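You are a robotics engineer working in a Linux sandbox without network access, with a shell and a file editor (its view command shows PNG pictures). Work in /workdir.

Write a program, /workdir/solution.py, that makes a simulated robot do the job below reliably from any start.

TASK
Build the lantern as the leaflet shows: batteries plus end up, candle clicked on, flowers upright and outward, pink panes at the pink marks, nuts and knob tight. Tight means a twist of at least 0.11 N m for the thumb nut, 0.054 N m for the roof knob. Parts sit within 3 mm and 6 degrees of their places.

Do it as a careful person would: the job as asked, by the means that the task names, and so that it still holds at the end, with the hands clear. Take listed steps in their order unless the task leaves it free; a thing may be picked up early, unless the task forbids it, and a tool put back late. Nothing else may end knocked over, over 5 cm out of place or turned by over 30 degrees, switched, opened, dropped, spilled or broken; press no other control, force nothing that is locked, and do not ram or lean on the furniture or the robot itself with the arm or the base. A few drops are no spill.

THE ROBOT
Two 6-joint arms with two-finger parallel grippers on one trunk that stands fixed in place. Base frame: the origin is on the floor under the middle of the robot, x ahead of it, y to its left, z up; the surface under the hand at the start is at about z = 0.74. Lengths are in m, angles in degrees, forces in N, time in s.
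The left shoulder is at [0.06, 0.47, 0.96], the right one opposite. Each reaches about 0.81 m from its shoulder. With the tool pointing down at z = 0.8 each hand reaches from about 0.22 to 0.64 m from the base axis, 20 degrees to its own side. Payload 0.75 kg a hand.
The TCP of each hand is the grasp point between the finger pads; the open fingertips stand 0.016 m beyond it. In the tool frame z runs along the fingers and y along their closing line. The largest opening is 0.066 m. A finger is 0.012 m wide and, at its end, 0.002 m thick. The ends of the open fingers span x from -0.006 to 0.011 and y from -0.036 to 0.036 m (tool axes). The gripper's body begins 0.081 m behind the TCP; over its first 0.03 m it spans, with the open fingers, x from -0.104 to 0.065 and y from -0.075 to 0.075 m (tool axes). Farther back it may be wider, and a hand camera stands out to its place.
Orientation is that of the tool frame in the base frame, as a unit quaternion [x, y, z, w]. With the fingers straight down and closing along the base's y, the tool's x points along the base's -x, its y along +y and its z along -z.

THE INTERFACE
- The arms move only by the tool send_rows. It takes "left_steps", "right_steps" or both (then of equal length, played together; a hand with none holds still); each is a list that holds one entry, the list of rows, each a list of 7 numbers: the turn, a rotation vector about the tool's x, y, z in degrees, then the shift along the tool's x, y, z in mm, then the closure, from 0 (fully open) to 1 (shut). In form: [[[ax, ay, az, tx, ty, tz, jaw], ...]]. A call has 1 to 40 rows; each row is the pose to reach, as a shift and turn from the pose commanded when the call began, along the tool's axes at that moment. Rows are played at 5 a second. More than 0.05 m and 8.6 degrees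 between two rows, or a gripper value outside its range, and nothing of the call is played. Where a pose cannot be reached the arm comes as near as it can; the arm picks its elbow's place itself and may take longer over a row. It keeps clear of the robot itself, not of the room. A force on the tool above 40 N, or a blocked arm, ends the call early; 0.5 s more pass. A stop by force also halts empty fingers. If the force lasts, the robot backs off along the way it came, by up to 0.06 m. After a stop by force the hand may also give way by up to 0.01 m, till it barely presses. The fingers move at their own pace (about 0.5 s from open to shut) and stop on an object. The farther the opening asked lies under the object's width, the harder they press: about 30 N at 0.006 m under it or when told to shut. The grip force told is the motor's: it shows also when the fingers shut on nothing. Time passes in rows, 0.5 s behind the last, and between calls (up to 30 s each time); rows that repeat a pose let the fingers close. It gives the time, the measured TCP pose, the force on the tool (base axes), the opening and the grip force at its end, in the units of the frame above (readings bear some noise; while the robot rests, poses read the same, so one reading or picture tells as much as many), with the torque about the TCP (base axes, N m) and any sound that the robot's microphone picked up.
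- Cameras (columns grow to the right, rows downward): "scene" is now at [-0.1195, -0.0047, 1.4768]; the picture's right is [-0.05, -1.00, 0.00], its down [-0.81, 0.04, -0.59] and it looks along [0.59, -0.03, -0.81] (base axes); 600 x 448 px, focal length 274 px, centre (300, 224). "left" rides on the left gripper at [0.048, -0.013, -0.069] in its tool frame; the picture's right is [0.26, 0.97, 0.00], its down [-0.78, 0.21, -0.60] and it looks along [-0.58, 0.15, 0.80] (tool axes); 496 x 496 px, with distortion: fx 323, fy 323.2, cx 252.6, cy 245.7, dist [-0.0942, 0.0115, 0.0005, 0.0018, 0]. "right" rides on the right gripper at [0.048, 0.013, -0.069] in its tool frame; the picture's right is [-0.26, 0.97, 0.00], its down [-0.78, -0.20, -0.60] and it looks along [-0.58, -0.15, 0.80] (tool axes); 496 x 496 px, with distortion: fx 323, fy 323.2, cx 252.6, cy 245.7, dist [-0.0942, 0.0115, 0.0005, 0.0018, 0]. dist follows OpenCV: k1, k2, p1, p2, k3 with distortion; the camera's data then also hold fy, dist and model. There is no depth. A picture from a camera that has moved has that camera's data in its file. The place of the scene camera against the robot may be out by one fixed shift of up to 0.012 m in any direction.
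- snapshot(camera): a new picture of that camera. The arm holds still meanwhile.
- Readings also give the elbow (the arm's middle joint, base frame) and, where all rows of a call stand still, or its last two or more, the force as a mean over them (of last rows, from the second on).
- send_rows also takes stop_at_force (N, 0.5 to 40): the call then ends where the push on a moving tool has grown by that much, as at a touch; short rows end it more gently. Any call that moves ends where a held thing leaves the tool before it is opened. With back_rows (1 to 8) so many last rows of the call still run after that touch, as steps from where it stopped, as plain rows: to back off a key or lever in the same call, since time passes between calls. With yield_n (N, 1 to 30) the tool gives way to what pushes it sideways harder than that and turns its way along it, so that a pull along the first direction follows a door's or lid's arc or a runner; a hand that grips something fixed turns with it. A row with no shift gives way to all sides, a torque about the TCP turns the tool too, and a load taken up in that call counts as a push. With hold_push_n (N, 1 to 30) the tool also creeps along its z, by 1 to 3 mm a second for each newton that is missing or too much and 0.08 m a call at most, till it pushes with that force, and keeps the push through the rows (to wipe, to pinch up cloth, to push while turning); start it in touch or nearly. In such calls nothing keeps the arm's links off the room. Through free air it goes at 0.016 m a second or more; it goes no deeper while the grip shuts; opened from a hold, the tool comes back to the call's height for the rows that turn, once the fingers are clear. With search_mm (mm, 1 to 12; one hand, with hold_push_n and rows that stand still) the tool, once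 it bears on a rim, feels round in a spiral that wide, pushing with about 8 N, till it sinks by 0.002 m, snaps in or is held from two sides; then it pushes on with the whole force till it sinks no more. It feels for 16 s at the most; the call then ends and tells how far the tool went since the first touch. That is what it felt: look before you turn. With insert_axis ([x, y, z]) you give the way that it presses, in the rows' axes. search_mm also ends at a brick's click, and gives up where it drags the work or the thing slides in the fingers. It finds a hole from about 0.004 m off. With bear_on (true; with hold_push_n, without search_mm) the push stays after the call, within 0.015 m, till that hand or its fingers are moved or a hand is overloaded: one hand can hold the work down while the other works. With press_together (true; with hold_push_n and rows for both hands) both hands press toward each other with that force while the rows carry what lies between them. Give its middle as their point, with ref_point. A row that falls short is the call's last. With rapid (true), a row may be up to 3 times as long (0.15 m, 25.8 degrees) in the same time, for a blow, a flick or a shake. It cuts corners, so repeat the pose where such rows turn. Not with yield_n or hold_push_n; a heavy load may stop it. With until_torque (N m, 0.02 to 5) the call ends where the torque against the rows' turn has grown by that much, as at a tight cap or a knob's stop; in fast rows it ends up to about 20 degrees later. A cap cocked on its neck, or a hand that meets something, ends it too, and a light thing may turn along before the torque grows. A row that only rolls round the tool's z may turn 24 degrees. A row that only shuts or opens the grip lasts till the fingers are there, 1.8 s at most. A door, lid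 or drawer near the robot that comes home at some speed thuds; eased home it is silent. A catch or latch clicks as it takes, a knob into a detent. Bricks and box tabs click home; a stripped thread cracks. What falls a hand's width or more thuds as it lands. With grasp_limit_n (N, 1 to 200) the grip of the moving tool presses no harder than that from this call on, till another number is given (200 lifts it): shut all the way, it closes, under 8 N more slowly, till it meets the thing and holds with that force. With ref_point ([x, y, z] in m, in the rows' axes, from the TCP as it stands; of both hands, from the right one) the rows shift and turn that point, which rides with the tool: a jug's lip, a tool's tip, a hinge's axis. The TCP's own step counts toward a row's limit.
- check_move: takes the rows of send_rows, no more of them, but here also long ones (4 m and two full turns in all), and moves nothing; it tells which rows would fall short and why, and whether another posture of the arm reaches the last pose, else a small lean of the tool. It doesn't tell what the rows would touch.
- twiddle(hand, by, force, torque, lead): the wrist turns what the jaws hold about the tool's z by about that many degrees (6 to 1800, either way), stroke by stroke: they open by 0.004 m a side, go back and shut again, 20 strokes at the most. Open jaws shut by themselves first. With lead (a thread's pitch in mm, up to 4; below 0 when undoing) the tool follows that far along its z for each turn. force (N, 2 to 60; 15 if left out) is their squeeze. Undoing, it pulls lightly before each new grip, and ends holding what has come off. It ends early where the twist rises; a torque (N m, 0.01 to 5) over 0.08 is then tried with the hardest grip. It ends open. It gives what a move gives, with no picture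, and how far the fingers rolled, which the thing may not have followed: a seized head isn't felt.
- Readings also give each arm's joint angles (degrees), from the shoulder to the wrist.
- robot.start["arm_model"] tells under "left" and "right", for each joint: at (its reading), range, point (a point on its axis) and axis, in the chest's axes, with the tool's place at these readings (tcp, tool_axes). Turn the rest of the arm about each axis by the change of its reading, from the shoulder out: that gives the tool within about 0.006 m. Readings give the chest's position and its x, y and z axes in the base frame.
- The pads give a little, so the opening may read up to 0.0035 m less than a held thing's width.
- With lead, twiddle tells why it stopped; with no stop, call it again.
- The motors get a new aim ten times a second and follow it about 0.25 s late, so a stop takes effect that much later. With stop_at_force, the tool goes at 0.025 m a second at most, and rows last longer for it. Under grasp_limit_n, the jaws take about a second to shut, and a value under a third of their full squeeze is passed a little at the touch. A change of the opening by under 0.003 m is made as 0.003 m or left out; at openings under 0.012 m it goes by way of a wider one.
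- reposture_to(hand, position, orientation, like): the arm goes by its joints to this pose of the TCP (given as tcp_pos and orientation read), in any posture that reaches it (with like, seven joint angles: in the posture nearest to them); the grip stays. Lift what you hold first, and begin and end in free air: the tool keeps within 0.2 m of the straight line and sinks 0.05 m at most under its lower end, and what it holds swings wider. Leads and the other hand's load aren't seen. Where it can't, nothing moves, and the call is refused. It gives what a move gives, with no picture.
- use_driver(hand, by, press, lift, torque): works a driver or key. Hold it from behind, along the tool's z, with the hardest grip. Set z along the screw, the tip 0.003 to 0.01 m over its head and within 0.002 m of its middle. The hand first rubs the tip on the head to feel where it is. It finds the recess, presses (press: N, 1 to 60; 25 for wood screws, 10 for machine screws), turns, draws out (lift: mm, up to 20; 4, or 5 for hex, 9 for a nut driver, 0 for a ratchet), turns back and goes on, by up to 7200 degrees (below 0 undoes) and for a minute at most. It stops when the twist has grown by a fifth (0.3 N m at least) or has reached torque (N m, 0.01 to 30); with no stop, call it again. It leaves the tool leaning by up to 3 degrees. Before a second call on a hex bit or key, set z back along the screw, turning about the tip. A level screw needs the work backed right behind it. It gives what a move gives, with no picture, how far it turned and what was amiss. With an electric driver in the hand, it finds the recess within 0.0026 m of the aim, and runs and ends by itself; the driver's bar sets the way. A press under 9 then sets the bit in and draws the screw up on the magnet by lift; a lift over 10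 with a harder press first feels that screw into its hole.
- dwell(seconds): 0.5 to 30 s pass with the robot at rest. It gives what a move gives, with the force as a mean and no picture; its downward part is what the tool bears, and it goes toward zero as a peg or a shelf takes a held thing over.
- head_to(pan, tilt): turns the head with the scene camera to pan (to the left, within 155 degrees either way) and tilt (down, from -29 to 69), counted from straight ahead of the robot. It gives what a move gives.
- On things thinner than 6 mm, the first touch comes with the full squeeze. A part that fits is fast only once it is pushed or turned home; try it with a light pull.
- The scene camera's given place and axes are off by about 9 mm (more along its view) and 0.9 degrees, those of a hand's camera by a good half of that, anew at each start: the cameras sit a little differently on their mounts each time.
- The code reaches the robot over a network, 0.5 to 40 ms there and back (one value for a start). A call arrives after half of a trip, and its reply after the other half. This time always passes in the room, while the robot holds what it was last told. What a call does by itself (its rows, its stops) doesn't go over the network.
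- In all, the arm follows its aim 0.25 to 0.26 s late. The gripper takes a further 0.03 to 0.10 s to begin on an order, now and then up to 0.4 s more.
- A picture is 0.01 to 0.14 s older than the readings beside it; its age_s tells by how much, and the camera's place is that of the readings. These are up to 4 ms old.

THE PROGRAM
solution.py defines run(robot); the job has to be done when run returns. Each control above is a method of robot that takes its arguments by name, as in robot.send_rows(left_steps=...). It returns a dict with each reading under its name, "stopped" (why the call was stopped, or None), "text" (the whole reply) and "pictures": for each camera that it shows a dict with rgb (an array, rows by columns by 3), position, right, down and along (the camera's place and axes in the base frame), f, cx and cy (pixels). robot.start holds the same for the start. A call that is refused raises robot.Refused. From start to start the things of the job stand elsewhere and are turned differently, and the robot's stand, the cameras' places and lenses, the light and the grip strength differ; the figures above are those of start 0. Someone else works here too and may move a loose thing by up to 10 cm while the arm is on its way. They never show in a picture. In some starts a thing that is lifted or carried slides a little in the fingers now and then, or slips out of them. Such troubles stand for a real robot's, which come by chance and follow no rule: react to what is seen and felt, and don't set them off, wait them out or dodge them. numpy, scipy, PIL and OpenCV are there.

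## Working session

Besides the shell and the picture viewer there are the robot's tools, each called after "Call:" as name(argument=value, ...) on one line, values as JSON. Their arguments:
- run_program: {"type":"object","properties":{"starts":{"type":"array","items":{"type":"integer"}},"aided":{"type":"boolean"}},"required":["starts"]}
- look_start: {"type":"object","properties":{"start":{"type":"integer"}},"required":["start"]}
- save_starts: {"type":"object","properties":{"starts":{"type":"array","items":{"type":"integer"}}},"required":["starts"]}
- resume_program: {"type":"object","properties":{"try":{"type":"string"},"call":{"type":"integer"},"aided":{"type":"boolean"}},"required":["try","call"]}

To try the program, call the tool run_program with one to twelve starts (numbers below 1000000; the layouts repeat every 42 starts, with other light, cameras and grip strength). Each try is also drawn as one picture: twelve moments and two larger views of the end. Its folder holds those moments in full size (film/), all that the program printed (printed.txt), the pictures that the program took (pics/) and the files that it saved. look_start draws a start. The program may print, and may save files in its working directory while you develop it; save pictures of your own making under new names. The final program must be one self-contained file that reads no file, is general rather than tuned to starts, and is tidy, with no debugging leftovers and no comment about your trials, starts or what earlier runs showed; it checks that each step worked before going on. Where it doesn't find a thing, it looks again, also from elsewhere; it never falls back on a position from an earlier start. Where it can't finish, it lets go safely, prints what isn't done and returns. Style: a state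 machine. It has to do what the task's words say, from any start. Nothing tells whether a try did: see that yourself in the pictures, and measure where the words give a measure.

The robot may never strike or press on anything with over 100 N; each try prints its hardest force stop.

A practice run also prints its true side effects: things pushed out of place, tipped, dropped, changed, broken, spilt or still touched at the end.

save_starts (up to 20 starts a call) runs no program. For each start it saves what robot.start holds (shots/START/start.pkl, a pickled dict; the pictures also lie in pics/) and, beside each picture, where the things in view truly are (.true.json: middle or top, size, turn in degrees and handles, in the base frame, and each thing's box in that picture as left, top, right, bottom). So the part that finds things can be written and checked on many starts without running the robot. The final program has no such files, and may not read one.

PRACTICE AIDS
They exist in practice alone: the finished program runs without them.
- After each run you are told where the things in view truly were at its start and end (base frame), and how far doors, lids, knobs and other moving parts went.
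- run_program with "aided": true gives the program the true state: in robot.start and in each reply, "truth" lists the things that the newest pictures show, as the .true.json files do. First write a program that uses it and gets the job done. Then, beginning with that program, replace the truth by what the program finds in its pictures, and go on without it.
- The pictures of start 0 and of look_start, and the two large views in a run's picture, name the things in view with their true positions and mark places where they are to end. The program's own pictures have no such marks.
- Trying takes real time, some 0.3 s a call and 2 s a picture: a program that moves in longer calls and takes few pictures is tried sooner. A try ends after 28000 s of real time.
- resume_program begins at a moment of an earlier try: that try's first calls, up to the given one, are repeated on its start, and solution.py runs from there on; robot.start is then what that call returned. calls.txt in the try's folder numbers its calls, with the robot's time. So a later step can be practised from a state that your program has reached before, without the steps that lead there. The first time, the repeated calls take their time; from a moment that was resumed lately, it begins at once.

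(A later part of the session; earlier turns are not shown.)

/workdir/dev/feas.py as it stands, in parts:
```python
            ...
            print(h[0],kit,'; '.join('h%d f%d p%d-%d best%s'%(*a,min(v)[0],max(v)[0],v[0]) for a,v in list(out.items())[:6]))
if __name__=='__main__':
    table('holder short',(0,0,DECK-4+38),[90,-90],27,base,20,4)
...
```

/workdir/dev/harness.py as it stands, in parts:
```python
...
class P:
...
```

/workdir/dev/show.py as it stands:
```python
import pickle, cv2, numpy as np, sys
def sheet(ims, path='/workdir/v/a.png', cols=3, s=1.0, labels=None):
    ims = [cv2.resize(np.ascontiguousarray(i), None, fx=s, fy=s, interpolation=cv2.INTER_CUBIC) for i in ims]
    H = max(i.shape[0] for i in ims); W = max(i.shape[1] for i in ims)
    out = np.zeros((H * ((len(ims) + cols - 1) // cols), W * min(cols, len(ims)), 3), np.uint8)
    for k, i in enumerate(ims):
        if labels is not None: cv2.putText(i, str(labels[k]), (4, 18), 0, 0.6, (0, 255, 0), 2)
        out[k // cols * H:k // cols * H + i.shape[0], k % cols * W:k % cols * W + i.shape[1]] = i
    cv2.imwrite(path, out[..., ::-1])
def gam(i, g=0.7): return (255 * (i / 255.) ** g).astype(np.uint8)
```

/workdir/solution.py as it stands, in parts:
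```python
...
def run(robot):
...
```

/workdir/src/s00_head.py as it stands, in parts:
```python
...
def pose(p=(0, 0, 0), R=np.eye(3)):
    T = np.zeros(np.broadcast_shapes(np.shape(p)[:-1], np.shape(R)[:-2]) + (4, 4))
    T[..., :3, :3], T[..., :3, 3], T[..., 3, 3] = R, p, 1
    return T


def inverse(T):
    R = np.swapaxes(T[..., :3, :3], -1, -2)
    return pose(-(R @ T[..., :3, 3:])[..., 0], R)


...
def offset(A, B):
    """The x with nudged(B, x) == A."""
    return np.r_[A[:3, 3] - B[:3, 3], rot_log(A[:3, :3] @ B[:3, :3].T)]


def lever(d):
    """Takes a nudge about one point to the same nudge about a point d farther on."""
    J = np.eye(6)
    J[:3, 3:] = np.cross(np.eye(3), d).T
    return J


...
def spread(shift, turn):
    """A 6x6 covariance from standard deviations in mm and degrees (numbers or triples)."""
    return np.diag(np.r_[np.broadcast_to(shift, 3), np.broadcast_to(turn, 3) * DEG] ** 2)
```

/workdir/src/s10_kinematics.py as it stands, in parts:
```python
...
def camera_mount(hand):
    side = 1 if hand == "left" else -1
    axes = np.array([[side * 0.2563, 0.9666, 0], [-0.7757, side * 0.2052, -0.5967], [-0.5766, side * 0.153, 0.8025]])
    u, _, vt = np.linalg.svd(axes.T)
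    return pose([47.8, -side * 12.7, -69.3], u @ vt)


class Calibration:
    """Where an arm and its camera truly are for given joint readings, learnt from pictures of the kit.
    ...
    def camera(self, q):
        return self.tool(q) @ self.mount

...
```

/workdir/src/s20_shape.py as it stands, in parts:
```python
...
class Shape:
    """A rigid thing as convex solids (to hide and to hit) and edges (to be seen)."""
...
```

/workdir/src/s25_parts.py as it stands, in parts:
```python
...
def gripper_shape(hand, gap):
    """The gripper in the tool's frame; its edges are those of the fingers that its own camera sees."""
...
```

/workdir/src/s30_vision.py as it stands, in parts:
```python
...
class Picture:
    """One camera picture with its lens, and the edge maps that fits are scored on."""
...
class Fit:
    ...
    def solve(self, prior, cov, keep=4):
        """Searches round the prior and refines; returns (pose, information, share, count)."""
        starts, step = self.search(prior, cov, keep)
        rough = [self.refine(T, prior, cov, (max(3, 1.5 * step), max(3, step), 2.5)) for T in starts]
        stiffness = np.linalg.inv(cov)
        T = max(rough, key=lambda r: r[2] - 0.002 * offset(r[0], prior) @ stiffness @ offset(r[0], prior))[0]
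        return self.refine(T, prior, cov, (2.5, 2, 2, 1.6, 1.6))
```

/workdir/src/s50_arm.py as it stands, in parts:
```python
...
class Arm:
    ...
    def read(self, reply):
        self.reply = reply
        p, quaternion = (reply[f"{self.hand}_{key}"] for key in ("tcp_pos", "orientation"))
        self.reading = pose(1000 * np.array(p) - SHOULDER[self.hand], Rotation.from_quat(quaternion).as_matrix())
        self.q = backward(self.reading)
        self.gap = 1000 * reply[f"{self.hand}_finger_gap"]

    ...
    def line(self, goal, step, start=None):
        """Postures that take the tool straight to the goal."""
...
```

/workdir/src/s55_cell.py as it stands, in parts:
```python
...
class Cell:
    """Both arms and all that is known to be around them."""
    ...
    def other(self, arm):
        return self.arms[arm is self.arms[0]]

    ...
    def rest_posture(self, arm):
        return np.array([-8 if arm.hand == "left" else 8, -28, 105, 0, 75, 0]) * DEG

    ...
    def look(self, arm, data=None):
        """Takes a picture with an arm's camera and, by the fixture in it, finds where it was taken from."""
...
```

```bash
cd /workdir; cat src/s25_parts.py src/s30_vision.py
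```

```text
from s20_shape import *


# ---------------------------------------------------------------- the grippers and the kit

FINGERTIP = 15.7
WIDEST = 66.0
TABLE = -11.0
DECK = 21.6
ROD_TOP = 152.7
RODS = [(50.0, 50.0), (50.0, -50.0), (-50.0, 50.0), (-50.0, -50.0)]
MAT = (-205.0, 115.0, -409.0, 390.0)
GRIPPERS = {}


def gripper_shape(hand, gap):
    """The gripper in the tool's frame; its edges are those of the fingers that its own camera sees."""
    key = hand, round(gap * 5) / 5
    if key not in GRIPPERS:
        if len(GRIPPERS) > 80:
            GRIPPERS.clear()
        shape = GRIPPERS[key] = Shape()
        for side in (-1, 1):
            def finger(points):
                return (np.array(points, float) + (0, key[1] / 2, 0)) * (1, side, 1)
            shape.solid(finger([(x, y, FINGERTIP) for x in (-1.7, 8.3) for y in (0, 1.8)]
                               + [(x, y, -51) for x in (-26, 21.5) for y in (6.6, 31)]))
            shape.solid(finger(np.vstack([cuboid((-28, 23), (6.6, 31), (-51, -56)), cuboid((-17, 17), (2, 28), (-82,))])), 7)
            a, b, c, apex = (-1.62, -0.08, 15.6), (8.2, 0.04, 15.8), (8.2, 1.71, 15.8), (1.9, 1.86, -1.84)
            for ends in ((a, b), (a, (-20.14, 5.06, -36.1)), (b, (18.09, 5.55, -36.1)), (c, (18.51, 24.72, -36.1)),
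                         (apex, (8.63, 5.32, -36.1)), (apex, (-10.28, 5.17, -36.1))):
                shape.line(*finger(ends))
        side = -1 if hand == "left" else 1
        shape.solid(cuboid((-16, 16), (-75, 75), (-104, -81)), 7)
        shape.solid(cuboid((-24, 24), (-32, 32), (-215, -104)), 10)
        shape.solid([(x, y, z) for x, z in ((-104, -86), (-104, -116), (-70, -95), (-24, -122), (-24, -145), (-70, -134))
                     for y in (-23, 23)], 8)
        shape.solid([(x, side * y, z) for x, z in ((16, -88), (46, -69), (65, -80), (65, -90), (50, -102), (16, -102))
                     for y in (0, 27)], 8)
    return GRIPPERS[key]


def fixture_shape():
    """What is fixed to the mat: the lantern's base with its rods, and the racks."""
    shape = Shape(3.0)
    shape.box(0, 0, 0, DECK, 150, 150)
    shape.loop(square(0, 0, DECK, 25, 43))
    shape.box(-150, 0, 0, 13.5, 30, 84)
    for side in (-1, 1):
        shape.loop(square(side * 67, 0, DECK + 0.2, 10, 50))
        shape.circle(-150, side * 25, 13.5, 7.7)
    for x, y in RODS:
        shape.loop(square(x, y, DECK, 23.4, 23.4))
        shape.barrel(x, y, DECK, ROD_TOP, 2.9, rims=(False, True))
    for x, y in itertools.product((3, 73), (-180, -310)):
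        shape.box(x, y, 0, 13, 20, 72, edges=False)
    shape.step = 12.0
    shape.loop(square((MAT[0] + MAT[1]) / 2, (MAT[2] + MAT[3]) / 2, 0, MAT[1] - MAT[0], MAT[3] - MAT[2]))
    return shape


def ground_shape():
    shape = Shape()
    shape.solid(cuboid(MAT[:2], MAT[2:], (TABLE, 0)), 1e3)
    shape.solid(cuboid((-500, 500), (-900, 900), (TABLE - 200, TABLE)), 1e4)
    return shape


def holder_shape():
    shape = Shape(1.5)
    shape.box(0, 0, 0, 4, 24, 42, edges=False)
    shape.barrel(0, 0, 4, 7, 27, outline=False)
    shape.box(0, 0, 7, 46, 22, 40)
    for y in (-9, 9):
        shape.circle(0, y, 46, 7.5)
    return shape


def battery_shape():
    shape = Shape(1.2)
    shape.barrel(0, 0, 0, 49, 7)
    shape.circle(0, 0, 35, 7)
    return shape


def candle_shape():
    shape = Shape()
    shape.barrel(0, 0, 0, 68, 27)
    shape.barrel(0, 0, 68, 85, 4, 2, rims=(False, False), outline=False)
    return shape


def post_shape():
    shape = Shape()
    shape.box(0, 0, 0, 120, 22, 22, edges=False)
    outline = np.vstack([apply(pose(R=rot_z(k * np.pi / 2)), [(11, -11, 0), (11, -2.4, 0), (6, -2.4, 0), (6, 2.4, 0), (11, 2.4, 0)])
                         for k in range(4)])
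    for z in (0, 120):
        shape.loop(outline + (0, 0, z))
        shape.circle(0, 0, z, 3.6)
    shape.step = 4.0
    for corner in outline[::5]:
        shape.line(corner, corner + (0, 0, 120))
    return shape


def pane_shape():
    shape = Shape(3.0)
    shape.box(0, 0, 0, 113, 3, 87)
    return shape


def frame_shape():
    shape = Shape(3.0)
    for k in range(8):
        rim = apply(pose(R=rot_z(k * np.pi / 4)), [(36, 0, 0), (25.5, 25.5, 0)])
        outer = rim / np.abs(rim).max(1, keepdims=True) * 66
        shape.solid([p + (0, 0, z) for p in (*rim, *outer) for z in (0, 6)], 8)
    for z in (0, 6):
        shape.loop(square(0, 0, z, 132, 132))
        shape.circle(0, 0, z, 36)
        for x, y in RODS:
            shape.circle(x, y, z, 3.6)
    return shape


def nut_shape():
    shape = Shape(1.2)
    shape.barrel(0, 0, 0, 12, 11.3)
    for z in (0, 12):
        shape.circle(0, 0, z, 3)
    return shape


def roof_shape():
    shape = Shape()
    shape.barrel(0, 0, 0, 5, 35, rims=(True, False), outline=False)
    shape.barrel(0, 0, 5, 25, 46, 14, rims=(True, False))
    shape.barrel(0, 0, 25, 45, 14)
    shape.barrel(0, 0, 45, 55, 2.9, rims=(False, True))
    return shape


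def knob_shape():
    shape = Shape(1.2)
    shape.barrel(0, 0, 0, 12, 13)
    shape.barrel(0, 0, 12, 19, 12, 5, rims=(False, False), outline=False)
    return shape
from s25_parts import *


# ---------------------------------------------------------------- pictures and edge fitting

class Picture:
    """One camera picture with its lens, and the edge maps that fits are scored on."""

    def __init__(self, data):
        self.rgb = np.ascontiguousarray(data["rgb"])
        self.size = np.array(self.rgb.shape[1::-1])
        self.focal = np.array([data["f"], data.get("fy", data["f"])], float)
        self.centre = np.array([data["cx"], data["cy"]], float)
        self.dist = np.array(data.get("dist", np.zeros(5)), float)
        u, _, vt = np.linalg.svd(np.array([data["right"], data["down"], data["along"]]).T)
        self.told = pose(1000 * np.array(data["position"]), u @ vt)
        self.smooth = cv2.GaussianBlur(self.rgb.astype(np.float32), (0, 0), 0.7)
        self.gx, self.gy = (cv2.Sobel(self.smooth, -1, i, 1 - i, ksize=3) / 8 for i in (1, 0))
        level = cv2.blur(self.smooth.mean(2), (5, 5))
        self.floor = 1.0 + 1.5 * float(np.median(np.abs(self.gx))) + 0.012 * level
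        self.maps = {}

    def project(self, Q):
        """Pixels of points given in the camera's frame."""
        z = np.maximum(Q[..., 2], 1.0)
        x, y = Q[..., 0] / z, Q[..., 1] / z
        k1, k2, p1, p2, k3 = self.dist
        r2 = np.minimum(x * x + y * y, 2.5)
        g = 1 + r2 * (k1 + r2 * (k2 + r2 * k3))
        return self.centre + self.focal * np.stack([x * g + 2 * p1 * x * y + p2 * (r2 + 2 * x * x),
                                                    y * g + p1 * (r2 + 2 * y * y) + 2 * p2 * x * y], -1)

    def rays(self, pixels):
        K = np.array([[self.focal[0], 0, self.centre[0]], [0, self.focal[1], self.centre[1]], [0, 0, 1]])
        flat = cv2.undistortPointsIter(np.asarray(pixels, float).reshape(-1, 1, 2), K, self.dist, None, None, (3, 20, 1e-9))
        return unit(np.c_[flat[:, 0], np.ones(len(flat))])

    def inside(self, Q, margin=3):
        uv = self.project(Q)
        return (Q[..., 2] > 15) & (uv > margin).all(-1) & (uv < self.size - 1 - margin).all(-1)

    def sample(self, image, uv):
        uv = np.asarray(uv, np.float32)
        return cv2.remap(image, uv[..., 0], uv[..., 1], cv2.INTER_LINEAR, borderMode=cv2.BORDER_REPLICATE)

    def edge_map(self, reach):
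        """For 8 directions: how well an edge of that direction passes within reach pixels."""
        if 0 not in self.maps:
            maps = []
            for a in np.arange(8) * np.pi / 8:
                c, s = np.float32(np.cos(a)), np.float32(np.sin(a))
                across, along = (np.sqrt((g * g).mean(2)) for g in (self.gx * c + self.gy * s, self.gy * c - self.gx * s))
                m = np.maximum(across - 1.2 * along, 0) / self.floor
                maps.append(m * m / (1 + m * m))
            self.maps[0] = np.array(maps, np.float32)
        if reach not in self.maps:
            disc = cv2.getStructuringElement(cv2.MORPH_ELLIPSE, (2 * reach + 1,) * 2)
            wide = [cv2.GaussianBlur(cv2.dilate(m, disc), (0, 0), 0.3 + 0.6 * reach) for m in self.maps[0]]
            self.maps[reach] = np.array([m - 0.6 * cv2.blur(m, (8 * reach + 9,) * 2) for m in wide])
        return self.maps[reach]

    def find_edges(self, uv, normal, reach):
        """The offset along each normal to the best edge nearby, and that edge's weight."""
        steps = np.arange(-np.ceil(reach) - 1, np.ceil(reach) + 1.25, 0.5)
        tangent = normal @ [[0, 1], [-1, 0]]
        at = uv[:, None] + steps[None, :, None] * normal[:, None]
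        gx, gy = (sum(self.sample(g, at + k * tangent[:, None]) for k in (-1.2, 0, 1.2)) / 3 for g in (self.gx, self.gy))
        across = np.sqrt(((gx * normal[:, None, :1] + gy * normal[:, None, 1:]) ** 2).mean(2))
        along = np.sqrt(((gx * tangent[:, None, :1] + gy * tangent[:, None, 1:]) ** 2).mean(2))
        strength = np.maximum(across - 1.2 * along, 0)[:, 1:-1] / self.sample(self.floor, at)[:, 1:-1]
        before, here, after = across[:, :-2], across[:, 1:-1], across[:, 2:]
        weight = np.where((here >= before) & (here > after), strength ** 2 / (1 + strength ** 2), 0)
        merit = weight * (1 + strength) ** 0.3 * np.exp(-0.5 * (steps[1:-1] / (0.6 * reach)) ** 2)
        i, k = np.arange(len(uv)), merit.argmax(1)
        fine = 0.25 * (before[i, k] - after[i, k]) / np.minimum(before[i, k] - 2 * here[i, k] + after[i, k], -1e-6)
        return steps[1:-1][k] + np.clip(fine, -0.25, 0.25), weight[i, k]


class Fit:
    """Fits the pose of a rigid group of shapes to the edges of one or more pictures.

    views: (picture, camera pose, [(shape, pose) that may hide the group]) in one common frame.
    group: [(shape, pose in the group's frame)].
    """

    def __init__(self, views, group):
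        self.views, self.group = views, group

    def visible(self, T, limit=900):
        """For each view the edge samples in sight: points and tangents in the group's frame."""
        found = []
        for picture, camera, others in self.views:
            M = inverse(camera) @ T
            eye = inverse(M)[:3, 3]
            parts = [(A, *shape.edges_from(apply(inverse(A), eye))) for shape, A in self.group]
            P = np.vstack([apply(A, p) for A, p, _ in parts])
            D = np.vstack([d @ A[:3, :3].T for A, _, d in parts])
            sight = P - eye
            span = np.linalg.norm(np.cross(unit(sight), D), axis=1)
            keep = np.flatnonzero(picture.inside(apply(M, P)) & (span > 0.2))
            if len(keep) > 3 * limit:
                keep = keep[np.linspace(0, len(keep) - 1, 3 * limit).astype(int)]
            for shape, A in self.group:
                keep = keep[~shape.hides(apply(inverse(A), eye), apply(inverse(A), P[keep]))]
            for shape, A in others:
                B = inverse(A) @ T
                keep = keep[~shape.hides(apply(B, eye), apply(B, P[keep] - 1.5 * unit(sight[keep])), -0.6)]
            if len(keep) > limit:
                keep = keep[np.linspace(0, len(keep) - 1, limit).astype(int)]
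            found.append((P[keep], D[keep]))
        return found

    def linearise(self, T, seen):
        """For each view: pixels, edge normals and d(pixel)/d(nudge of T)."""
        out = []
        for (picture, camera, _), (P, D) in zip(self.views, seen):
            R = camera[:3, :3]
            arm = P @ T[:3, :3].T
            Q = (arm + T[:3, 3] - camera[:3, 3]) @ R
            uv = picture.project(Q)
            slope = np.stack([(picture.project(Q + 0.01 * R[k]) - uv) / 0.01 for k in range(3)], -1)
            tangent = unit(np.einsum("nij,nj->ni", slope, D @ T[:3, :3].T))
            out.append((uv, tangent @ [[0, 1], [-1, 0]], np.concatenate([slope, np.cross(arm[:, None], slope)], -1)))
        return out

    def search(self, T, cov, keep=4, budget=2500):
        """Poses within about 2.5 sigma of T where many edges of the right direction lie."""
        lines = self.linearise(T, self.visible(T, 160))
        if sum(len(uv) for uv, _, _ in lines) < 12:
            return [T], 1.0
        values, vectors = np.linalg.eigh(cov)
        root = vectors * np.sqrt(np.maximum(values, 0))
        effect = np.vstack([np.einsum("ni,nij->nj", n, J) for _, n, J in lines]) @ root
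        _, sizes, axes = np.linalg.svd(effect / np.sqrt(len(effect)), full_matrices=False)
        step = 1.3
        while np.prod(2 * np.floor(2.5 * sizes / step) + 1) > 2 * budget:
            step *= 1.15
        counts = np.floor(2.5 * sizes / step).astype(int)
        if not counts.any():
            return [T], 1.0
        grid = np.array(list(itertools.product(*[np.arange(-c, c + 1) * step / (s + 1e-9) for c, s in zip(counts, sizes)])))
        grid = grid[(grid ** 2).sum(1) < 10]
        moves = grid @ axes @ root.T
        score = -0.004 * (grid ** 2).sum(1)
        for (picture, _, _), (uv, normal, J) in zip(self.views, lines):
            at = np.rint(uv + (moves @ J.reshape(-1, 6).T).reshape(len(moves), -1, 2)).astype(int)
            at = np.clip(at, 0, picture.size - 1)
            direction = np.rint(np.arctan2(normal[:, 1], normal[:, 0]) * 8 / np.pi).astype(int) % 8
            score += picture.edge_map(int(np.clip(round(0.6 * step), 1, 4)))[direction, at[..., 1], at[..., 0]].sum(1) / len(effect)
        best = []
        while len(best) < keep and score.max() > -1:
            k = score.argmax()
            best.append(nudged(T, moves[k]))
            score[np.linalg.norm((grid - grid[k]) * sizes, axis=1) < 2.1 * step] = -2
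        return best, step

    def refine(self, T, prior, cov, reaches):
        """Returns the pose, the information that the pictures gave, and the share of edges found."""
        stiffness = np.linalg.inv(cov)
        info, share, count = np.zeros((6, 6)), 0.0, 0
        for n, reach in enumerate(reaches):
            if n % 3 == 0:
                seen = self.visible(T)
                count = sum(len(P) for P, _ in seen)
                if count < 12:
                    return T, np.zeros((6, 6)), 0.0, count
            rows = [(np.einsum("ni,nij->nj", normal, J), *view[0].find_edges(uv, normal, reach))
                    for view, (uv, normal, J) in zip(self.views, self.linearise(T, seen)) if len(uv)]
            A, gap, weight = (np.concatenate(part) for part in zip(*rows))
            trust = 4.0 * min(1.0, 60 / count)
            x, away = np.zeros(6), offset(T, prior)
            for _ in range(4):
                w = weight / (1 + ((gap - A @ x) / (0.3 * reach)) ** 2) ** 2
                info = trust * (A.T * w) @ A
                x = np.linalg.solve(info + stiffness, trust * (A.T * w) @ gap - stiffness @ away)
            T = nudged(T, x)
            share = float((weight * np.exp(-0.5 * ((gap - A @ x) / 0.7) ** 2)).mean())
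        return T, info, share, count

    def solve(self, prior, cov, keep=4):
        """Searches round the prior and refines; returns (pose, information, share, count)."""
        starts, step = self.search(prior, cov, keep)
        rough = [self.refine(T, prior, cov, (max(3, 1.5 * step), max(3, step), 2.5)) for T in starts]
        stiffness = np.linalg.inv(cov)
        T = max(rough, key=lambda r: r[2] - 0.002 * offset(r[0], prior) @ stiffness @ offset(r[0], prior))[0]
        return self.refine(T, prior, cov, (2.5, 2, 2, 1.6, 1.6))
```

```bash
cd /workdir; cat src/s50_arm.py src/s55_cell.py; cat solution.py; cat dev/harness.py
```

```text
from s30_vision import *


# ---------------------------------------------------------------- moving an arm

FRICTION = np.array([0.1, 0.8, 0.38, 0.17, 0.17, 0.2]) * DEG


class Trouble(Exception):
    """A step did not go as planned."""


def travel(a, b):
    """How far the hand's farthest corner moves between tool poses."""
    corners = np.array([[0, 0, 60.0], [-100, 0, -90], [0, 75, -90], [0, -75, -90]])
    return length(apply(a, corners) - apply(b, corners)).max(-1)


def subdivide(corners, step):
    """Postures along the straight joint path through the corners, about step mm apart."""
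    path = [corners[0]]
    for a, b in zip(corners, corners[1:]):
        T = forward(np.linspace(a, b, 5))[0]
        path += list(np.linspace(a, b, int(travel(T[:-1], T[1:]).sum() / step) + 2)[1:])


class Arm:
    """One arm: its readings, its calibration, and commands that allow for sag and friction."""

    def __init__(self, robot, hand, kit):
        self.robot, self.hand = robot, hand
        self.cal = Calibration(hand, kit)
        self.held, self.grip = None, None
        self.jaw = 0.0
        self.bias, self.side = np.zeros(6), np.zeros(6)
        self.read(robot.start)
        self.aim = self.q.copy()
        self.command = forward(self.q)[0]

    def read(self, reply):
        self.reply = reply
        p, quaternion = (reply[f"{self.hand}_{key}"] for key in ("tcp_pos", "orientation"))
        self.reading = pose(1000 * np.array(p) - SHOULDER[self.hand], Rotation.from_quat(quaternion).as_matrix())
        self.q = backward(self.reading)
        self.gap = 1000 * reply[f"{self.hand}_finger_gap"]

    @property
    def tool(self):
        return self.cal.tool(self.q)

    @property
    def shape(self):
        return gripper_shape(self.hand, self.gap)

    def sag(self, q):
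        wrist = length(forward(q)[1][3, :2])
        return np.array([0, 0.0022 * wrist, 0.5, 0, 0, 0]) * DEG + self.bias

    def send(self, commands, jaw=None, **options):
        """Plays poses (in the shoulder's frame, as read) as rows; returns why it stopped, or None."""
        jaws = np.broadcast_to(self.jaw if jaw is None else jaw, len(commands))
        rows, last = [], self.command
        for T, closure in zip(commands, jaws):
            x = offset(T, last)
            n = int(max(length(x[:3]) / 48, length(x[3:]) / (8.3 * DEG))) + 1
            rows += [(nudged(last, x * k / n), closure) for k in range(1, n + 1)]
            last = T
        for first in range(0, len(rows), 40):
            moves = [(inverse(self.command) @ T, closure) for T, closure in rows[first:first + 40]]
            steps = [[float(v) for v in (*rot_log(D[:3, :3]) / DEG, *D[:3, 3], closure)] for D, closure in moves]
            self.read(self.robot.send_rows(**{f"{self.hand}_steps": [steps]}, **options))
            self.command, self.jaw = rows[first:first + 40][-1]
            if self.reply["stopped"]:
                self.resume()
                return self.reply["stopped"]
        return None

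    def resume(self):
        """After the robot has set its own aim, takes the present posture as the one commanded."""
        self.aim, self.side = self.q.copy(), np.zeros(6)
        self.command = forward(self.q - self.sag(self.q))[0]

    def play(self, postures, jaw=None, rest=1, **options):
        """Goes through postures, one per row, leading each moving joint by its friction."""
        commands = []
        for q in postures:
            step = q - self.aim
            self.side = np.where(np.abs(step) > 0.12 * DEG, np.sign(step), self.side)
            self.aim = q
            commands.append(forward(q - self.sag(q) + self.side * FRICTION)[0])
        return self.send(commands + commands[-1:] * rest, jaw, **options)

    def sweep(self, corners, speed=40.0, jaw=None):
        """A move through free air along a joint path, easing in and out."""
        path = subdivide([self.aim, *corners], 4.0)
        T = forward(path)[0]
        turns = length(Rotation.from_matrix(T[1:, :3, :3] @ np.swapaxes(T[:-1, :3, :3], 1, 2)).as_rotvec())
        way = np.r_[0, np.cumsum(np.maximum(length(np.diff(T[:, :3, 3], axis=0)), turns / DEG * 5.5) + 1e-6)]
        n = int(way[-1] / speed) + 3
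        pace = np.minimum(np.minimum(np.arange(1, n + 1), np.arange(n, 0, -1)), 3) + 0.0
        marks = np.cumsum(pace) / pace.sum() * way[-1]
        stopped = self.play(np.stack([np.interp(marks, way, path[:, j]) for j in range(6)], 1), jaw)
        if not stopped:
            self.bias += 0.3 * np.clip(self.q - self.aim, -DEG, DEG)
        return stopped

    def line(self, goal, step, start=None):
        """Postures that take the tool straight to the goal."""
        start = self.cal.tool(self.aim) if start is None else start
        x = offset(goal, start)
        n = int(travel(goal, start) / step) + 1
        postures = self.cal.joints(np.array([nudged(start, x * k / n) for k in range(1, n + 1)]))
        if joint_room(postures).min() < -7 * DEG:
            raise Trouble("the arm does not reach")
        return postures

    def glide(self, goal, step=8.0, jaw=None, **options):
        return self.play(self.line(goal, step), jaw, **options)

    def settle(self, goal, tolerance=1.0, point=(0, 0, 0), height=2.5, tries=8):
        """Corrects the aim in free air until a point of the tool is read to be where the goal has it."""
        q = self.line(goal, 1e3)[-1]
        for _ in range(tries):
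            miss = apply(self.tool, point) - apply(goal, point)
            if length(miss[:2]) < tolerance and abs(miss[2]) < height:
                break
            error = q - self.q
            reverse = (np.abs(error) > 0.2 * DEG) & (np.sign(error) != self.side)
            self.bias -= 0.8 * (self.aim - self.q)
            self.side = np.where(reverse, np.sign(error), self.side)
            self.aim = q
            if self.play([q], rest=0):
                raise Trouble("the arm was stopped")
        return length(miss[:2])

    def open_to(self, gap):
        self.send([self.command] * 4, float(np.clip(1 - gap / WIDEST, 0, 1)))

    def shut(self, force=200):
        self.send([self.command] * 7, 1.0, grasp_limit_n=force)

    def repose(self, q):
        """Commands a posture outright, which also makes the commanded pose known again."""
        self.aim, self.side = q, np.zeros(6)
        self.command = forward(q - self.sag(q))[0]
        self.read(self.robot.reposture_to(hand=self.hand, position=list((self.command[:3, 3] + SHOULDER[self.hand]) / 1000),
                                          orientation=list(Rotation.from_matrix(self.command[:3, :3]).as_quat())))
from s50_arm import *


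# ---------------------------------------------------------------- the work cell: room to move, and looking

class Cell:
    """Both arms and all that is known to be around them."""

    def __init__(self, robot, kit):
        self.robot, self.kit = robot, kit
        self.arms = [Arm(robot, hand, kit) for hand in HANDS]
        self.fixture = fixture_shape()
        room = Shape()
        room.solid(cuboid((-200, 175), (-700, 700), (700, 845)) - kit, 40)
        room.solid(cuboid((215, 330), (-190, 190), (TABLE, 260)), 20)
        self.fixed = [(self.fixture, np.eye(4)), (ground_shape(), np.eye(4)), (room, np.eye(4))]
        self.parts = []
        self.random = np.random.default_rng(0)

    def other(self, arm):
        return self.arms[arm is self.arms[0]]

    def things(self, without=()):
        """All that stands still."""
        held = [arm.held for arm in self.arms]
        return self.fixed + [(p.shape, p.pose) for p in self.parts if p.pose is not None and p not in held and p not in without]

    def burden(self, arm, without=()):
        """A gripper and what it holds, as things."""
        load = [(arm.held.shape, arm.tool @ arm.grip)] if arm.held and arm.held not in without else []
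        return [(arm.shape, arm.tool)] + load

    def room(self, arm, q, enough=25.0):
        """The clearance of the arm, with what it holds, in each of the postures."""
        other = self.other(arm)
        things, T = self.things() + self.burden(other), arm.cal.tool(q)
        gap = clearance(arm.shape, T, things, enough)
        if arm.held:
            gap = np.minimum(gap, clearance(arm.held.shape, T @ arm.grip, things, enough))
        return np.minimum(gap, self.elbow_room(arm, q, other.q))

    def elbow_room(self, arm, q, other_q):
        """The clearance between the two arms' links."""
        blend = np.array([[np.interp(t, range(4), row) for row in np.eye(4)] for t in np.r_[0.5, 0.75, np.linspace(1, 3, 9)]])
        mine, theirs = (blend @ a.cal.skeleton(np.atleast_2d(joints)) for a, joints in ((arm, q), (self.other(arm), other_q)))
        return length(mine[:, :, None] - theirs[:, None]).min((1, 2)) - 85

    def route(self, arm, goal, margin=20.0):
        """The corners of a joint path to the goal that keeps clear of everything, or None."""
        start = arm.aim
        ends = self.room(arm, np.array([start, goal]), margin)

        def clear(corners):
            path = subdivide([start, *corners], 10.0)
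            T = arm.cal.tool(path)
            need = np.minimum.reduce([ends[0] - 1 + 0.2 * travel(T, T[0]), ends[1] - 1 + 0.2 * travel(T, T[-1]), 0 * T[:, 0, 0] + margin])
            return all((self.room(arm, path[k::3], margin) >= need[k::3]).all() for k in range(min(3, len(path))))

        def escapes(q):
            T = arm.cal.tool(q)
            moves = [h * UP - d * T[:3, 2] for h, d in ((40, 0), (0, 50), (90, 0), (60, 50), (140, 40))]
            firsts = [[]] + [[v] for v in arm.cal.joints(shifted(T, np.array(moves))) if joint_room(v) > -5 * DEG]
            return firsts + [way + [(way or [q])[-1] - (0, a * DEG, 0, 0, 0, 0)] for way in firsts[:3] for a in (10, 22, 40)]

        options = [a + b[::-1] + [goal] for a in escapes(start) for b in escapes(goal)]
        options.sort(key=lambda c: np.abs(np.diff([start, *c], axis=0) * (2, 2, 1.5, 0.6, 0.6, 0.4)).max(1).sum() + 0.1 * len(c))
        for _ in range(60):
            via = (start + goal) / 2 + self.random.normal((0, -20, 0, 0, 0, 0), (15, 15, 20, 30, 25, 40)) * DEG
            ways = escapes(start), escapes(goal)
            first, last = (way[self.random.integers(len(way))] for way in ways)
            options.append(first + [np.clip(via, JOINT_LOW, JOINT_HIGH)] + last[::-1] + [goal])
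        return next((corners for corners in options if clear(corners)), None)

    def go(self, arm, goal):
        """Moves an arm to a posture round all that is in the way."""
        corners = self.route(arm, goal)
        if corners is None and not self.other(arm).held and not self.parked(self.other(arm)):
            self.park(self.other(arm))
            corners = self.route(arm, goal)
        corners = corners or self.route(arm, goal, 9.0)
        if corners is None:
            raise Trouble(f"no free way for the {arm.hand} arm")
        stopped = arm.sweep(corners, 28.0 if arm.held else 40.0)
        if stopped:
            raise Trouble(f"the {arm.hand} arm was stopped: {stopped}")

    def rest_posture(self, arm):
        return np.array([-8 if arm.hand == "left" else 8, -28, 105, 0, 75, 0]) * DEG

    def parked(self, arm):
        return np.abs(arm.aim - self.rest_posture(arm)).max() < 3 * DEG

    def park(self, arm):
        if not self.parked(arm):
            corners = self.route(arm, self.rest_posture(arm)) or self.route(arm, self.rest_posture(arm), 6.0)
            if corners is None or arm.sweep(corners):
                raise Trouble(f"the {arm.hand} arm cannot withdraw")

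    def viewpoint(self, arm, points, distances=(170, 220), elevation=50, avoid=(), seen_through=()):
        """A free posture from which the arm's camera sees the points; not along the sight lines to avoid."""
        points = np.atleast_2d(points)
        target = points.mean(0)
        heading, dip, roll, distance = combinations(np.arange(0, 360, 20) * DEG, np.arange(10, 90, 12) * DEG,
                                                    np.arange(0, 360, 30) * DEG, distances)
        R = aimed(heading, np.pi / 2 - dip, roll)
        sight = R[..., 2]
        q = arm.cal.joints(pose(target - distance[:, None] * sight, R @ rot_x(-16 * DEG)) @ inverse(arm.cal.mount))
        cost = 2.5 * np.abs(dip - elevation * DEG) + 0.25 * np.abs(q - arm.aim).sum(1) + 0.002 * distance
        for line in avoid:
            cost += 4 * np.abs(sight @ unit(line)) ** 2
        order = np.flatnonzero(joint_room(q) > 3 * DEG)
        order = order[np.argsort(cost[order])]
        things = self.things(seen_through) + self.burden(self.other(arm), seen_through)
        best = None, np.inf
        for batch in np.array_split(order, len(order) // 40 + 1):
            for k in batch[self.room(arm, q[batch], 22.0) >= 22] if len(batch) else ():
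                if cost[k] >= best[1]:
                    return best[0]
                eye = target - distance[k] * sight[k]
                hidden = np.any([shape.hides(apply(inverse(T), eye), apply(inverse(T), points - 2 * sight[k])) for shape, T in things], 0)
                if cost[k] + 6 * hidden.mean() < best[1]:
                    best = q[k], cost[k] + 6 * hidden.mean()
        return best[0]

    def learn_fingers(self, arm, picture):
        """The fingers' edges in a picture tell where the camera sits on the tool."""
        cal = arm.cal
        known, weight = cal.fingers
        cov = np.linalg.inv(cal.prior[12:, 12:] + weight)
        carry = lever(-known[:3, 3])
        T, info, share, _ = Fit([(picture, known, [])], [(arm.shape, np.eye(4))]).solve(np.eye(4), carry @ cov @ carry.T + spread(0.3, 0.02))
        if share > 0.3:
            cal.fingers = inverse(T) @ known, weight + carry.T @ np.linalg.inv(np.linalg.inv(info + 1e-6 * np.eye(6)) + spread(0.3, 0.02)) @ carry
            if not cal.sights:
                cal.mount = cal.fingers[0]

    def look(self, arm, data=None):
        """Takes a picture with an arm's camera and, by the fixture in it, finds where it was taken from."""
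        picture = Picture(data or self.robot.snapshot(camera=arm.hand)["pictures"][arm.hand])
        picture.arm = arm
        if not arm.held and len(arm.cal.sights) < 6:
            self.learn_fingers(arm, picture)
        C = arm.cal.camera(arm.q)
        back = inverse(C)
        hiding = [(shape, back @ T) for shape, T in self.things()[3:] + self.burden(arm) + self.burden(self.other(arm))]
        into = turned(back[:3, :3])
        cov = into @ arm.cal.doubt(arm.q) @ into.T
        fit = Fit([(picture, np.eye(4), hiding)], [(self.fixture, back)])
        T, info, share, count = fit.solve(np.eye(4), cov, 10 if len(arm.cal.sights) < 2 else 3)
        picture.placed = share > 0.42 and count > 80
        if picture.placed:
            seen = nudged(np.eye(4), np.linalg.solve(info + np.linalg.inv(25 * cov), (info + np.linalg.inv(cov)) @ offset(T, np.eye(4))))
            arm.cal.learn(arm.q, C @ inverse(seen), into.T @ info @ into)
        picture.camera = arm.cal.camera(arm.q)
        picture.quality = share, count
        return picture
import sys; sys.path.insert(0, '/workdir/dev')
from harness import *
def run(robot):
    kit=kit_of(robot.start['truth']); cell=Cell(robot,kit+[4,-5,0]); cell.parts=[P(t,kit) for t in robot.start['truth']]
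    L,R=cell.arms; out=[]; truth={}
    def look(a,tag,data=None):
        t=time.process_time()
        if data is None:
            r=robot.snapshot(camera=a.hand); data=r['pictures'][a.hand]
            for x in r['truth']: truth[x['name'],tuple(x['centre'])]=x
        before=a.cal.camera(a.q); p=cell.look(a,data)
        print(tag,a.hand,np.round(p.quality,2),offset(p.camera,before)*[1,1,1,57,57,57],'err',a.tool[:3,3]-a.cal.tool(a.aim)[:3,3],round(time.process_time()-t,1))
        out.append((tag,a.hand,a.q.copy(),data,p.camera))
    for a in cell.arms: look(a,'start',robot.start['pictures'][a.hand])
    for a in cell.arms: a.repose(cell.rest_posture(a))
    def orbit(a,tag,pts,els,dist):
        avoid=[]
        for e in els:
            q=cell.viewpoint(a,pts,dist,e,avoid,[p for p in cell.parts if length(p.pose[:2,3]-np.mean(pts,0)[:2])<35])
            if q is None: print('none',tag); continue
            cell.go(a,q); look(a,tag); avoid.append(np.mean(pts,0)-a.cal.camera(a.q)[:3,3])
    find=lambda n:[p for p in cell.parts if p.name==n]
    for a in (L,R):
        orbit(a,'base',[(0,0,30.)],(70,50,40,30),(260,300))
        if a is L:
            orbit(a,'roof',[apply(find('lantern roof')[0].pose,(0,0,25))],(10,15,40),(150,190))
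            orbit(a,'frame',[(-90,300,15.)],(10,15,25),(190,230))
            orbit(a,'leaflet',[(260,0,60.)],(60,30),(300,350))
            orbit(a,'stand',[(-300,100,60.)],(30,60),(250,300))
        else:
            for n in('battery holder','candle','battery','thumb nut'): orbit(a,n,[apply(find(n)[-1].pose,(0,0,20 if n!='thumb nut' else 6))],(10,20,35,60),(130,160,200))
            orbit(a,'rack',[(3,-310,10.)],(20,40),(150,190))
            k=[x for (n,c),x in truth.items() if 'knob' in n]
            if k: print(k[0]); orbit(a,'knob',[np.array(k[0]['centre'])*1e3-kit],(10,25,50),(120,150,190))
        cell.park(a)
    pickle.dump((kit,out,list(truth.values()),[a.cal for a in cell.arms]),open('log.pkl','wb'))
import sys; sys.path.insert(0,'/workdir/src')
from s55_cell import *
import pickle,time
np.set_printoptions(precision=2,suppress=True,linewidth=200)
SHAPES={'battery holder':holder_shape(),'battery':battery_shape(),'corner post':post_shape(),'pink flower pane':pane_shape(),'blue flower pane':pane_shape(),'top frame':frame_shape(),'lantern roof':roof_shape(),'candle':candle_shape(),'thumb nut':nut_shape(),'roof knob':knob_shape()}
def kit_of(truth):
    fr=[t for t in truth if t['name']=='top frame'][0]['centre']; return np.array([fr[0]*1e3+90,fr[1]*1e3-300,751.])
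def true_pose(t,kit):
    R=rot_z(t['yaw']*DEG+np.pi/2)
    if t['tilt']>60: R=R@rot_y(np.pi/2)
    return pose(np.array(t['centre'])*1e3-kit-R[:,2]*t['size'][2]*500,R)
class P:
    def __init__(s,t,kit): s.name=t['name']; s.shape=SHAPES.get(t['name'],knob_shape()); s.pose=true_pose(t,kit)
from show import sheet,gam
def overlay(p,C,group,hide=(),s=2,col=(255,0,0),im=None,g=0.65,rad=12):
    if im is None: im=cv2.resize(gam(p.rgb,g),None,fx=s,fy=s,interpolation=cv2.INTER_CUBIC)
    for shape,T in group:
        Pts,D=Fit([(p,C,list(hide))],[(shape,np.eye(4))]).visible(T,3000)[0]
        for u in p.project(apply(inverse(C)@T,Pts)): cv2.circle(im,tuple(np.int32((u*s+(s-1)/2)*16)),rad,col,-1,16,4)
    return im
```

```bash
cd /workdir; cat runs/012_start13/printed.txt | head -14; cat dev/fitfinger.py | head -60; cat dev/show.py
```

```text
start left [  0.44 575.  ] [10.91 -0.64 -1.9   1.58 -1.94 -0.28] err [0. 0. 0.] 0.3
start right [  0.67 675.  ] [-1.58  0.72  1.01 -1.97 -3.16  1.04] err [0. 0. 0.] 0.3
base left [  0.73 571.  ] [-2.28  0.51 -0.17  0.19  0.13 -0.08] err [-1.32 -0.71  0.76] 0.2
base left [  0.36 829.  ] [0. 0. 0. 0. 0. 0.] err [-0.19  0.81 -2.02] 0.2
base left [  0.53 754.  ] [-1.83 -0.21 -0.67 -0.13  0.33 -0.44] err [-1.89 -1.96 -0.51] 0.2
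base left [  0.26 741.  ] [0. 0. 0. 0. 0. 0.] err [ 0.82 -0.35 -0.03] 0.2
roof left [  0.34 220.  ] [0. 0. 0. 0. 0. 0.] err [ 0.05  0.19 -1.7 ] 0.2
roof left [  0.48 452.  ] [ 2.14  1.91 -0.11  0.26 -0.14  0.18] err [-1.66  1.23 -1.27] 0.2
roof left [ 0.37 23.  ] [0. 0. 0. 0. 0. 0.] err [ 1.33 -0.5   0.07] 0.2
frame left [  0.51 471.  ] [-0.62 -1.81 -1.28 -0.68  0.14  0.01] err [-0.02 -0.37 -0.34] 0.2
frame left [ 0.73 38.  ] [0. 0. 0. 0. 0. 0.] err [ 1.67 -0.49  2.37] 0.2
frame left [ 0.69 29.  ] [0. 0. 0. 0. 0. 0.] err [ 0.41 -0.16 -0.42] 0.1
leaflet left [ 0.66 97.  ] [-0.22  0.03  0.12 -0.   -0.04  0.09] err [ 2.24  0.19 -0.29] 0.2
leaflet left [  0.24 198.  ] [0. 0. 0. 0. 0. 0.] err [-2.81  1.59 -1.87] 0.1
import sys; sys.path.insert(0,'../src')
from s30_vision import *
import pickle
from scipy.optimize import least_squares
np.set_printoptions(precision=4,suppress=True,linewidth=200)
def nominal(h):
    s=1 if h=='left' else -1
    R=np.array([[s*0.2563,0.9666,0],[-0.7757,s*0.2052,-0.5967],[-0.5766,s*0.153,0.8025]]).T
    u,_,vt=np.linalg.svd(R); return pose([0.048,-s*0.0128,-0.0688],u@vt)
L=pickle.load(open('../runs/008_start9/log.pkl','rb'))
pic=Picture(L[5][3]['pic'])
obs={ (0.066,-1):dict(B=(124.5,164),A=(124.5,197),C=(0,435),H=(93,215),HP=(0,280),HM=(0,382),O=(0,182)),
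(0.066,1):dict(B=(346,216),A=(333.5,241),C=(371,495),H=(357,270),D=(475,340),O=(495,311),HP=(463,403),HM=(397,495)),
(0.026,-1):dict(B=(195,179),A=(191.5,207),C=(87,495),H=(173,233),HP=(89,354),D=(100,281),O=(0,233)),
(0.026,1):dict(B=(283.5,201),A=(273.5,229),C=(286,495),H=(288,256),D=(365,322),O=(455,332),HP=(366,401))}
def hit(X,g,s,uv):
    d=X[:3,:3]@pic.rays([uv])[0]; return X[:3,3]+d*(s*g/2-X[1,3])/d[1]
def res(x):
    X=nudged(nominal('left'),x[:6]); P=dict(A=x[6:8],B=x[8:10],H=x[10:12]); r=[]
    for (g,s),o in obs.items():
        for k in P: r+=list(pic.project(apply(inverse(X),[P[k][0],s*g/2,P[k][1]]))-o[k])
    return np.r_[r,x[:3]/0.003,x[3:6]/0.005]
x=least_squares(res,[0]*6+[-.006,.016,.006,.016,0,0]).x
print(x,res(x))
X=nudged(nominal('left'),x[:6])
for (g,s),o in obs.items(): print(g,s,{k:(hit(X,g,s,v)[[0,2]]*1000).round(1) for k,v in o.items() if k!='O'})
print('----')
names=['A','B','H','C','D','O','HP','HM']
def pts(v):
    P=dict(A=v[0:3],B=v[3:6],H=v[6:9])
    for i,k in enumerate(['C','D','O','HP','HM']): P[k]=np.r_[v[9+2*i:11+2*i],-0.035]
    P['B2']=P['B']+[0,v[19],0]
    return P
LINES=dict(C=('A','C'),D=('B','D'),O=('B2','O'),HP=('H','HP'),HM=('H','HM'),T=('A','B'))
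def place(p,g,s): return np.array([p[0],s*(g/2+p[1]),p[2]])
def res(x):
    X=nudged(nominal('left'),x[:6]); P=pts(x[6:]); r=[]
    for (g,s),o in obs.items():
        Q={k:apply(inverse(X),place(p,g,s)) for k,p in P.items()}
        for k in o:
            if k in 'ABH': r+=list(pic.project(Q[k])-o[k])
            else:
                n=unit(np.cross(Q[LINES[k][0]],Q[LINES[k][1]])); r.append(323*n@pic.rays([o[k]])[0])
    return np.r_[r,x[:3]/0.003,x[3:6]/0.005,(x[25]-0.0012)/0.0002]
v0=[-.005,0,.016,.006,0,.016,0.002,0.002,-0.005,-.014,.003,.02,.003,.02,.015,.01,.003,-.005,.003,.0012]
x=least_squares(res,[0]*6+v0,x_scale=1e-3).x
print(x[:6],np.abs(res(x)).max()); print({k:(p*1000).round(1) for k,p in pts(x[6:]).items()})
v=x[6:].copy()
def samples(v,g):
    P=pts(v);out=[];tan=[]
    for s in(-1,1):
        for k,(a,b) in LINES.items():
            a,b=place(P[a],g,s),place(P[b],g,s); t=np.linspace(.06,.9,24)[:,None] if k!='T' else np.linspace(.15,.85,10)[:,None]
            out.append(a+t*(b-a));tan.append(np.tile(unit(b-a),(len(t),1)))
    return np.vstack(out),np.vstack(tan)
cams=[]
for st in (4,9,0):
    L=pickle.load(open(f'../runs/008_start{st}/log.pkl','rb'))
    for h,ns in (('left',(6,10,14,18)),('right',(8,12,16,20))):
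        cams.append((h,[(Picture(L[n-1][3]['pic']),L[n-1][3][h+'_finger_gap']) for n in ns]))
import pickle, cv2, numpy as np, sys
def sheet(ims, path='/workdir/v/a.png', cols=3, s=1.0, labels=None):
    ims = [cv2.resize(np.ascontiguousarray(i), None, fx=s, fy=s, interpolation=cv2.INTER_CUBIC) for i in ims]
    H = max(i.shape[0] for i in ims); W = max(i.shape[1] for i in ims)
    out = np.zeros((H * ((len(ims) + cols - 1) // cols), W * min(cols, len(ims)), 3), np.uint8)
    for k, i in enumerate(ims):
        if labels is not None: cv2.putText(i, str(labels[k]), (4, 18), 0, 0.6, (0, 255, 0), 2)
        out[k // cols * H:k // cols * H + i.shape[0], k % cols * W:k % cols * W + i.shape[1]] = i
    cv2.imwrite(path, out[..., ::-1])
def gam(i, g=0.7): return (255 * (i / 255.) ** g).astype(np.uint8)
```

```bash
cd /workdir; cat > dev/t.py <<'E'
from harness import *
kit,out,truth,cals=pickle.load(open('../runs/012_start13/log.pkl','rb'))
for hand in HANDS:
    sh=gripper_shape(hand,66.0)
    e=Shape(); e.points,e.tangents=sh.points,sh.tangents
    known=camera_mount(hand)
    cal=Calibration(hand,kit)
    cov=np.linalg.inv(cal.prior[12:,12:]); carry=lever(-known[:3,3])
    for name,S in(('solid',sh),('edges',e)):
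      for tag,h,q,data,C in [o for o in out if o[1]==hand][:5]:
        p=Picture(data)
        T,info,share,n=Fit([(p,known,[])],[(S,np.eye(4))]).solve(np.eye(4),carry@cov@carry.T+spread(.3,.02))
        print(hand,name,tag,offset(inverse(T)@known,known)*[1,1,1,57,57,57],round(share,2),n)
E
cd dev; python t.py
```

```text
left solid start [-7.7   5.53  4.02  0.2   0.04 -0.22] 0.5 162
left solid base [-3.52  2.87  3.71  0.26  0.05 -0.12] 0.47 166
left solid base [-7.4   5.8   3.35  0.12 -0.   -0.08] 0.3 162
left solid base [-7.46  5.82  3.17  0.21  0.06 -0.13] 0.46 162
left solid base [-3.65  2.83  3.03  0.27  0.04 -0.16] 0.52 166
left edges start [-5.1   2.27 -3.83  0.23  0.09 -0.45] 0.76 232
left edges base [-5.14  2.24 -3.85  0.21  0.12 -0.47] 0.8 232
left edges base [-5.08  2.2  -3.87  0.18  0.08 -0.46] 0.69 232
left edges base [-5.13  2.26 -3.82  0.22  0.11 -0.46] 0.82 232
left edges base [-5.12  2.26 -3.86  0.23  0.11 -0.46] 0.82 232
right solid start [ 1.11 -0.56  0.46 -0.1  -0.01 -0.01] 0.46 170
right solid base [ 1.1  -0.47  0.43 -0.09 -0.02  0.04] 0.47 170
right solid base [ 1.14 -0.53  0.22 -0.12  0.   -0.01] 0.34 170
right solid base [ 1.34 -0.66 -0.24 -0.1  -0.03 -0.02] 0.46 171
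right solid base [ 0.96 -0.26  0.26 -0.07  0.04  0.18] 0.51 170
right edges start [ 3.64  2.1  -5.64 -0.17  0.03  0.11] 0.74 238
right edges base [ 3.65  2.2  -5.58 -0.13 -0.01  0.16] 0.72 238
right edges base [ 3.72  1.99 -5.64 -0.22 -0.04  0.08] 0.7 238
right edges base [ 3.65  2.14 -5.58 -0.14  0.    0.12] 0.72 238
right edges base [ 3.65  2.09 -5.65 -0.18  0.02  0.11] 0.8 238
```

```bash
cd /workdir; python - <<'E'
import re
s=open('src/s25_parts.py').read()
old=s[s.index('            a, b, c, apex ='):s.index('        side = -1 if hand == "left" else 1')]
s=s.replace(old,'')
s=s.replace('''    """The gripper in the tool's frame; its edges are those of the fingers that its own camera sees."""''','''    """The gripper's solids in the tool's frame."""''')
s=s.replace('''def fixture_shape():''','''def finger_edges(gap):
    """The edges of the fingers that their own camera sees."""
    shape = Shape()
    a, b, c, apex = (-1.62, -0.08, 15.6), (8.2, 0.04, 15.8), (8.2, 1.71, 15.8), (1.9, 1.86, -1.84)
    for side in (-1, 1):
        for ends in ((a, b), (a, (-20.14, 5.06, -36.1)), (b, (18.09, 5.55, -36.1)), (c, (18.51, 24.72, -36.1)),
                     (apex, (8.63, 5.32, -36.1)), (apex, (-10.28, 5.17, -36.1))):
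            shape.line(*(np.array(ends) + (0, gap / 2, 0)) * (1, side, 1))
    return shape


def fixture_shape():''')
open('src/s25_parts.py','w').write(s)
s=open('src/s55_cell.py').read()
s=s.replace("[(arm.shape, np.eye(4))]).solve(np.eye(4), carry","[(finger_edges(arm.gap), np.eye(4))]).solve(np.eye(4), carry")
s=s.replace("if share > 0.3:","if share > 0.55:")
open('src/s55_cell.py','w').write(s)
E
cat > dev/replay.py <<'E'
from harness import *
class Rb: pass
def replay(run,verbose=True):
    kit,out,truth,cals=pickle.load(open(run+'/log.pkl','rb'))
    st=pickle.load(open('/workdir/shots/%s/start.pkl'%run.split('start')[-1],'rb'))
    r=Rb(); r.start=st
    cell=Cell(r,kit+[4,-5,0]); cell.parts=[P(t,kit) for t in st['truth']]
    pics=[]
    for n,(tag,h,q,data,C) in enumerate(out):
        a=cell.arms[h=='right']; a.q=q
        if n>=2: o=cell.other(a); o.q=cell.rest_posture(o)
        b=a.cal.camera(q); p=cell.look(a,data); p.q=q; p.tag=tag; pics.append(p)
        if verbose: print(n,tag,h,np.round(p.quality,2),offset(p.camera,b)*[1,1,1,57,57,57])
    return kit,cell,pics,truth
if __name__=='__main__':
    kit,cell,pics,truth=replay('../runs/012_start13')
    for a in cell.arms: print(a.cal.zero/DEG,offset(a.cal.mount,camera_mount(a.hand)),offset(a.cal.shoulder,pose(SHOULDER[a.hand]-kit))*[1,1,1,57,57,57])
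    for p in pics: p.camera=p.arm.cal.camera(p.q)
    pickle.dump((kit,[(p.tag,p.arm.hand,p.camera) for p in pics]),open('cams13.pkl','wb'))
E
cd dev; python replay.py
```

```text
Traceback (most recent call last):
  File "/workdir/dev/replay.py", line 16, in <module>
    kit,cell,pics,truth=replay('../runs/012_start13')
                        ~~~~~~^^^^^^^^^^^^^^^^^^^^^^^
  File "/workdir/dev/replay.py", line 7, in replay
    cell=Cell(r,kit+[4,-5,0]); cell.parts=[P(t,kit) for t in st['truth']]
                                                             ~~^^^^^^^^^
KeyError: 'truth'
```

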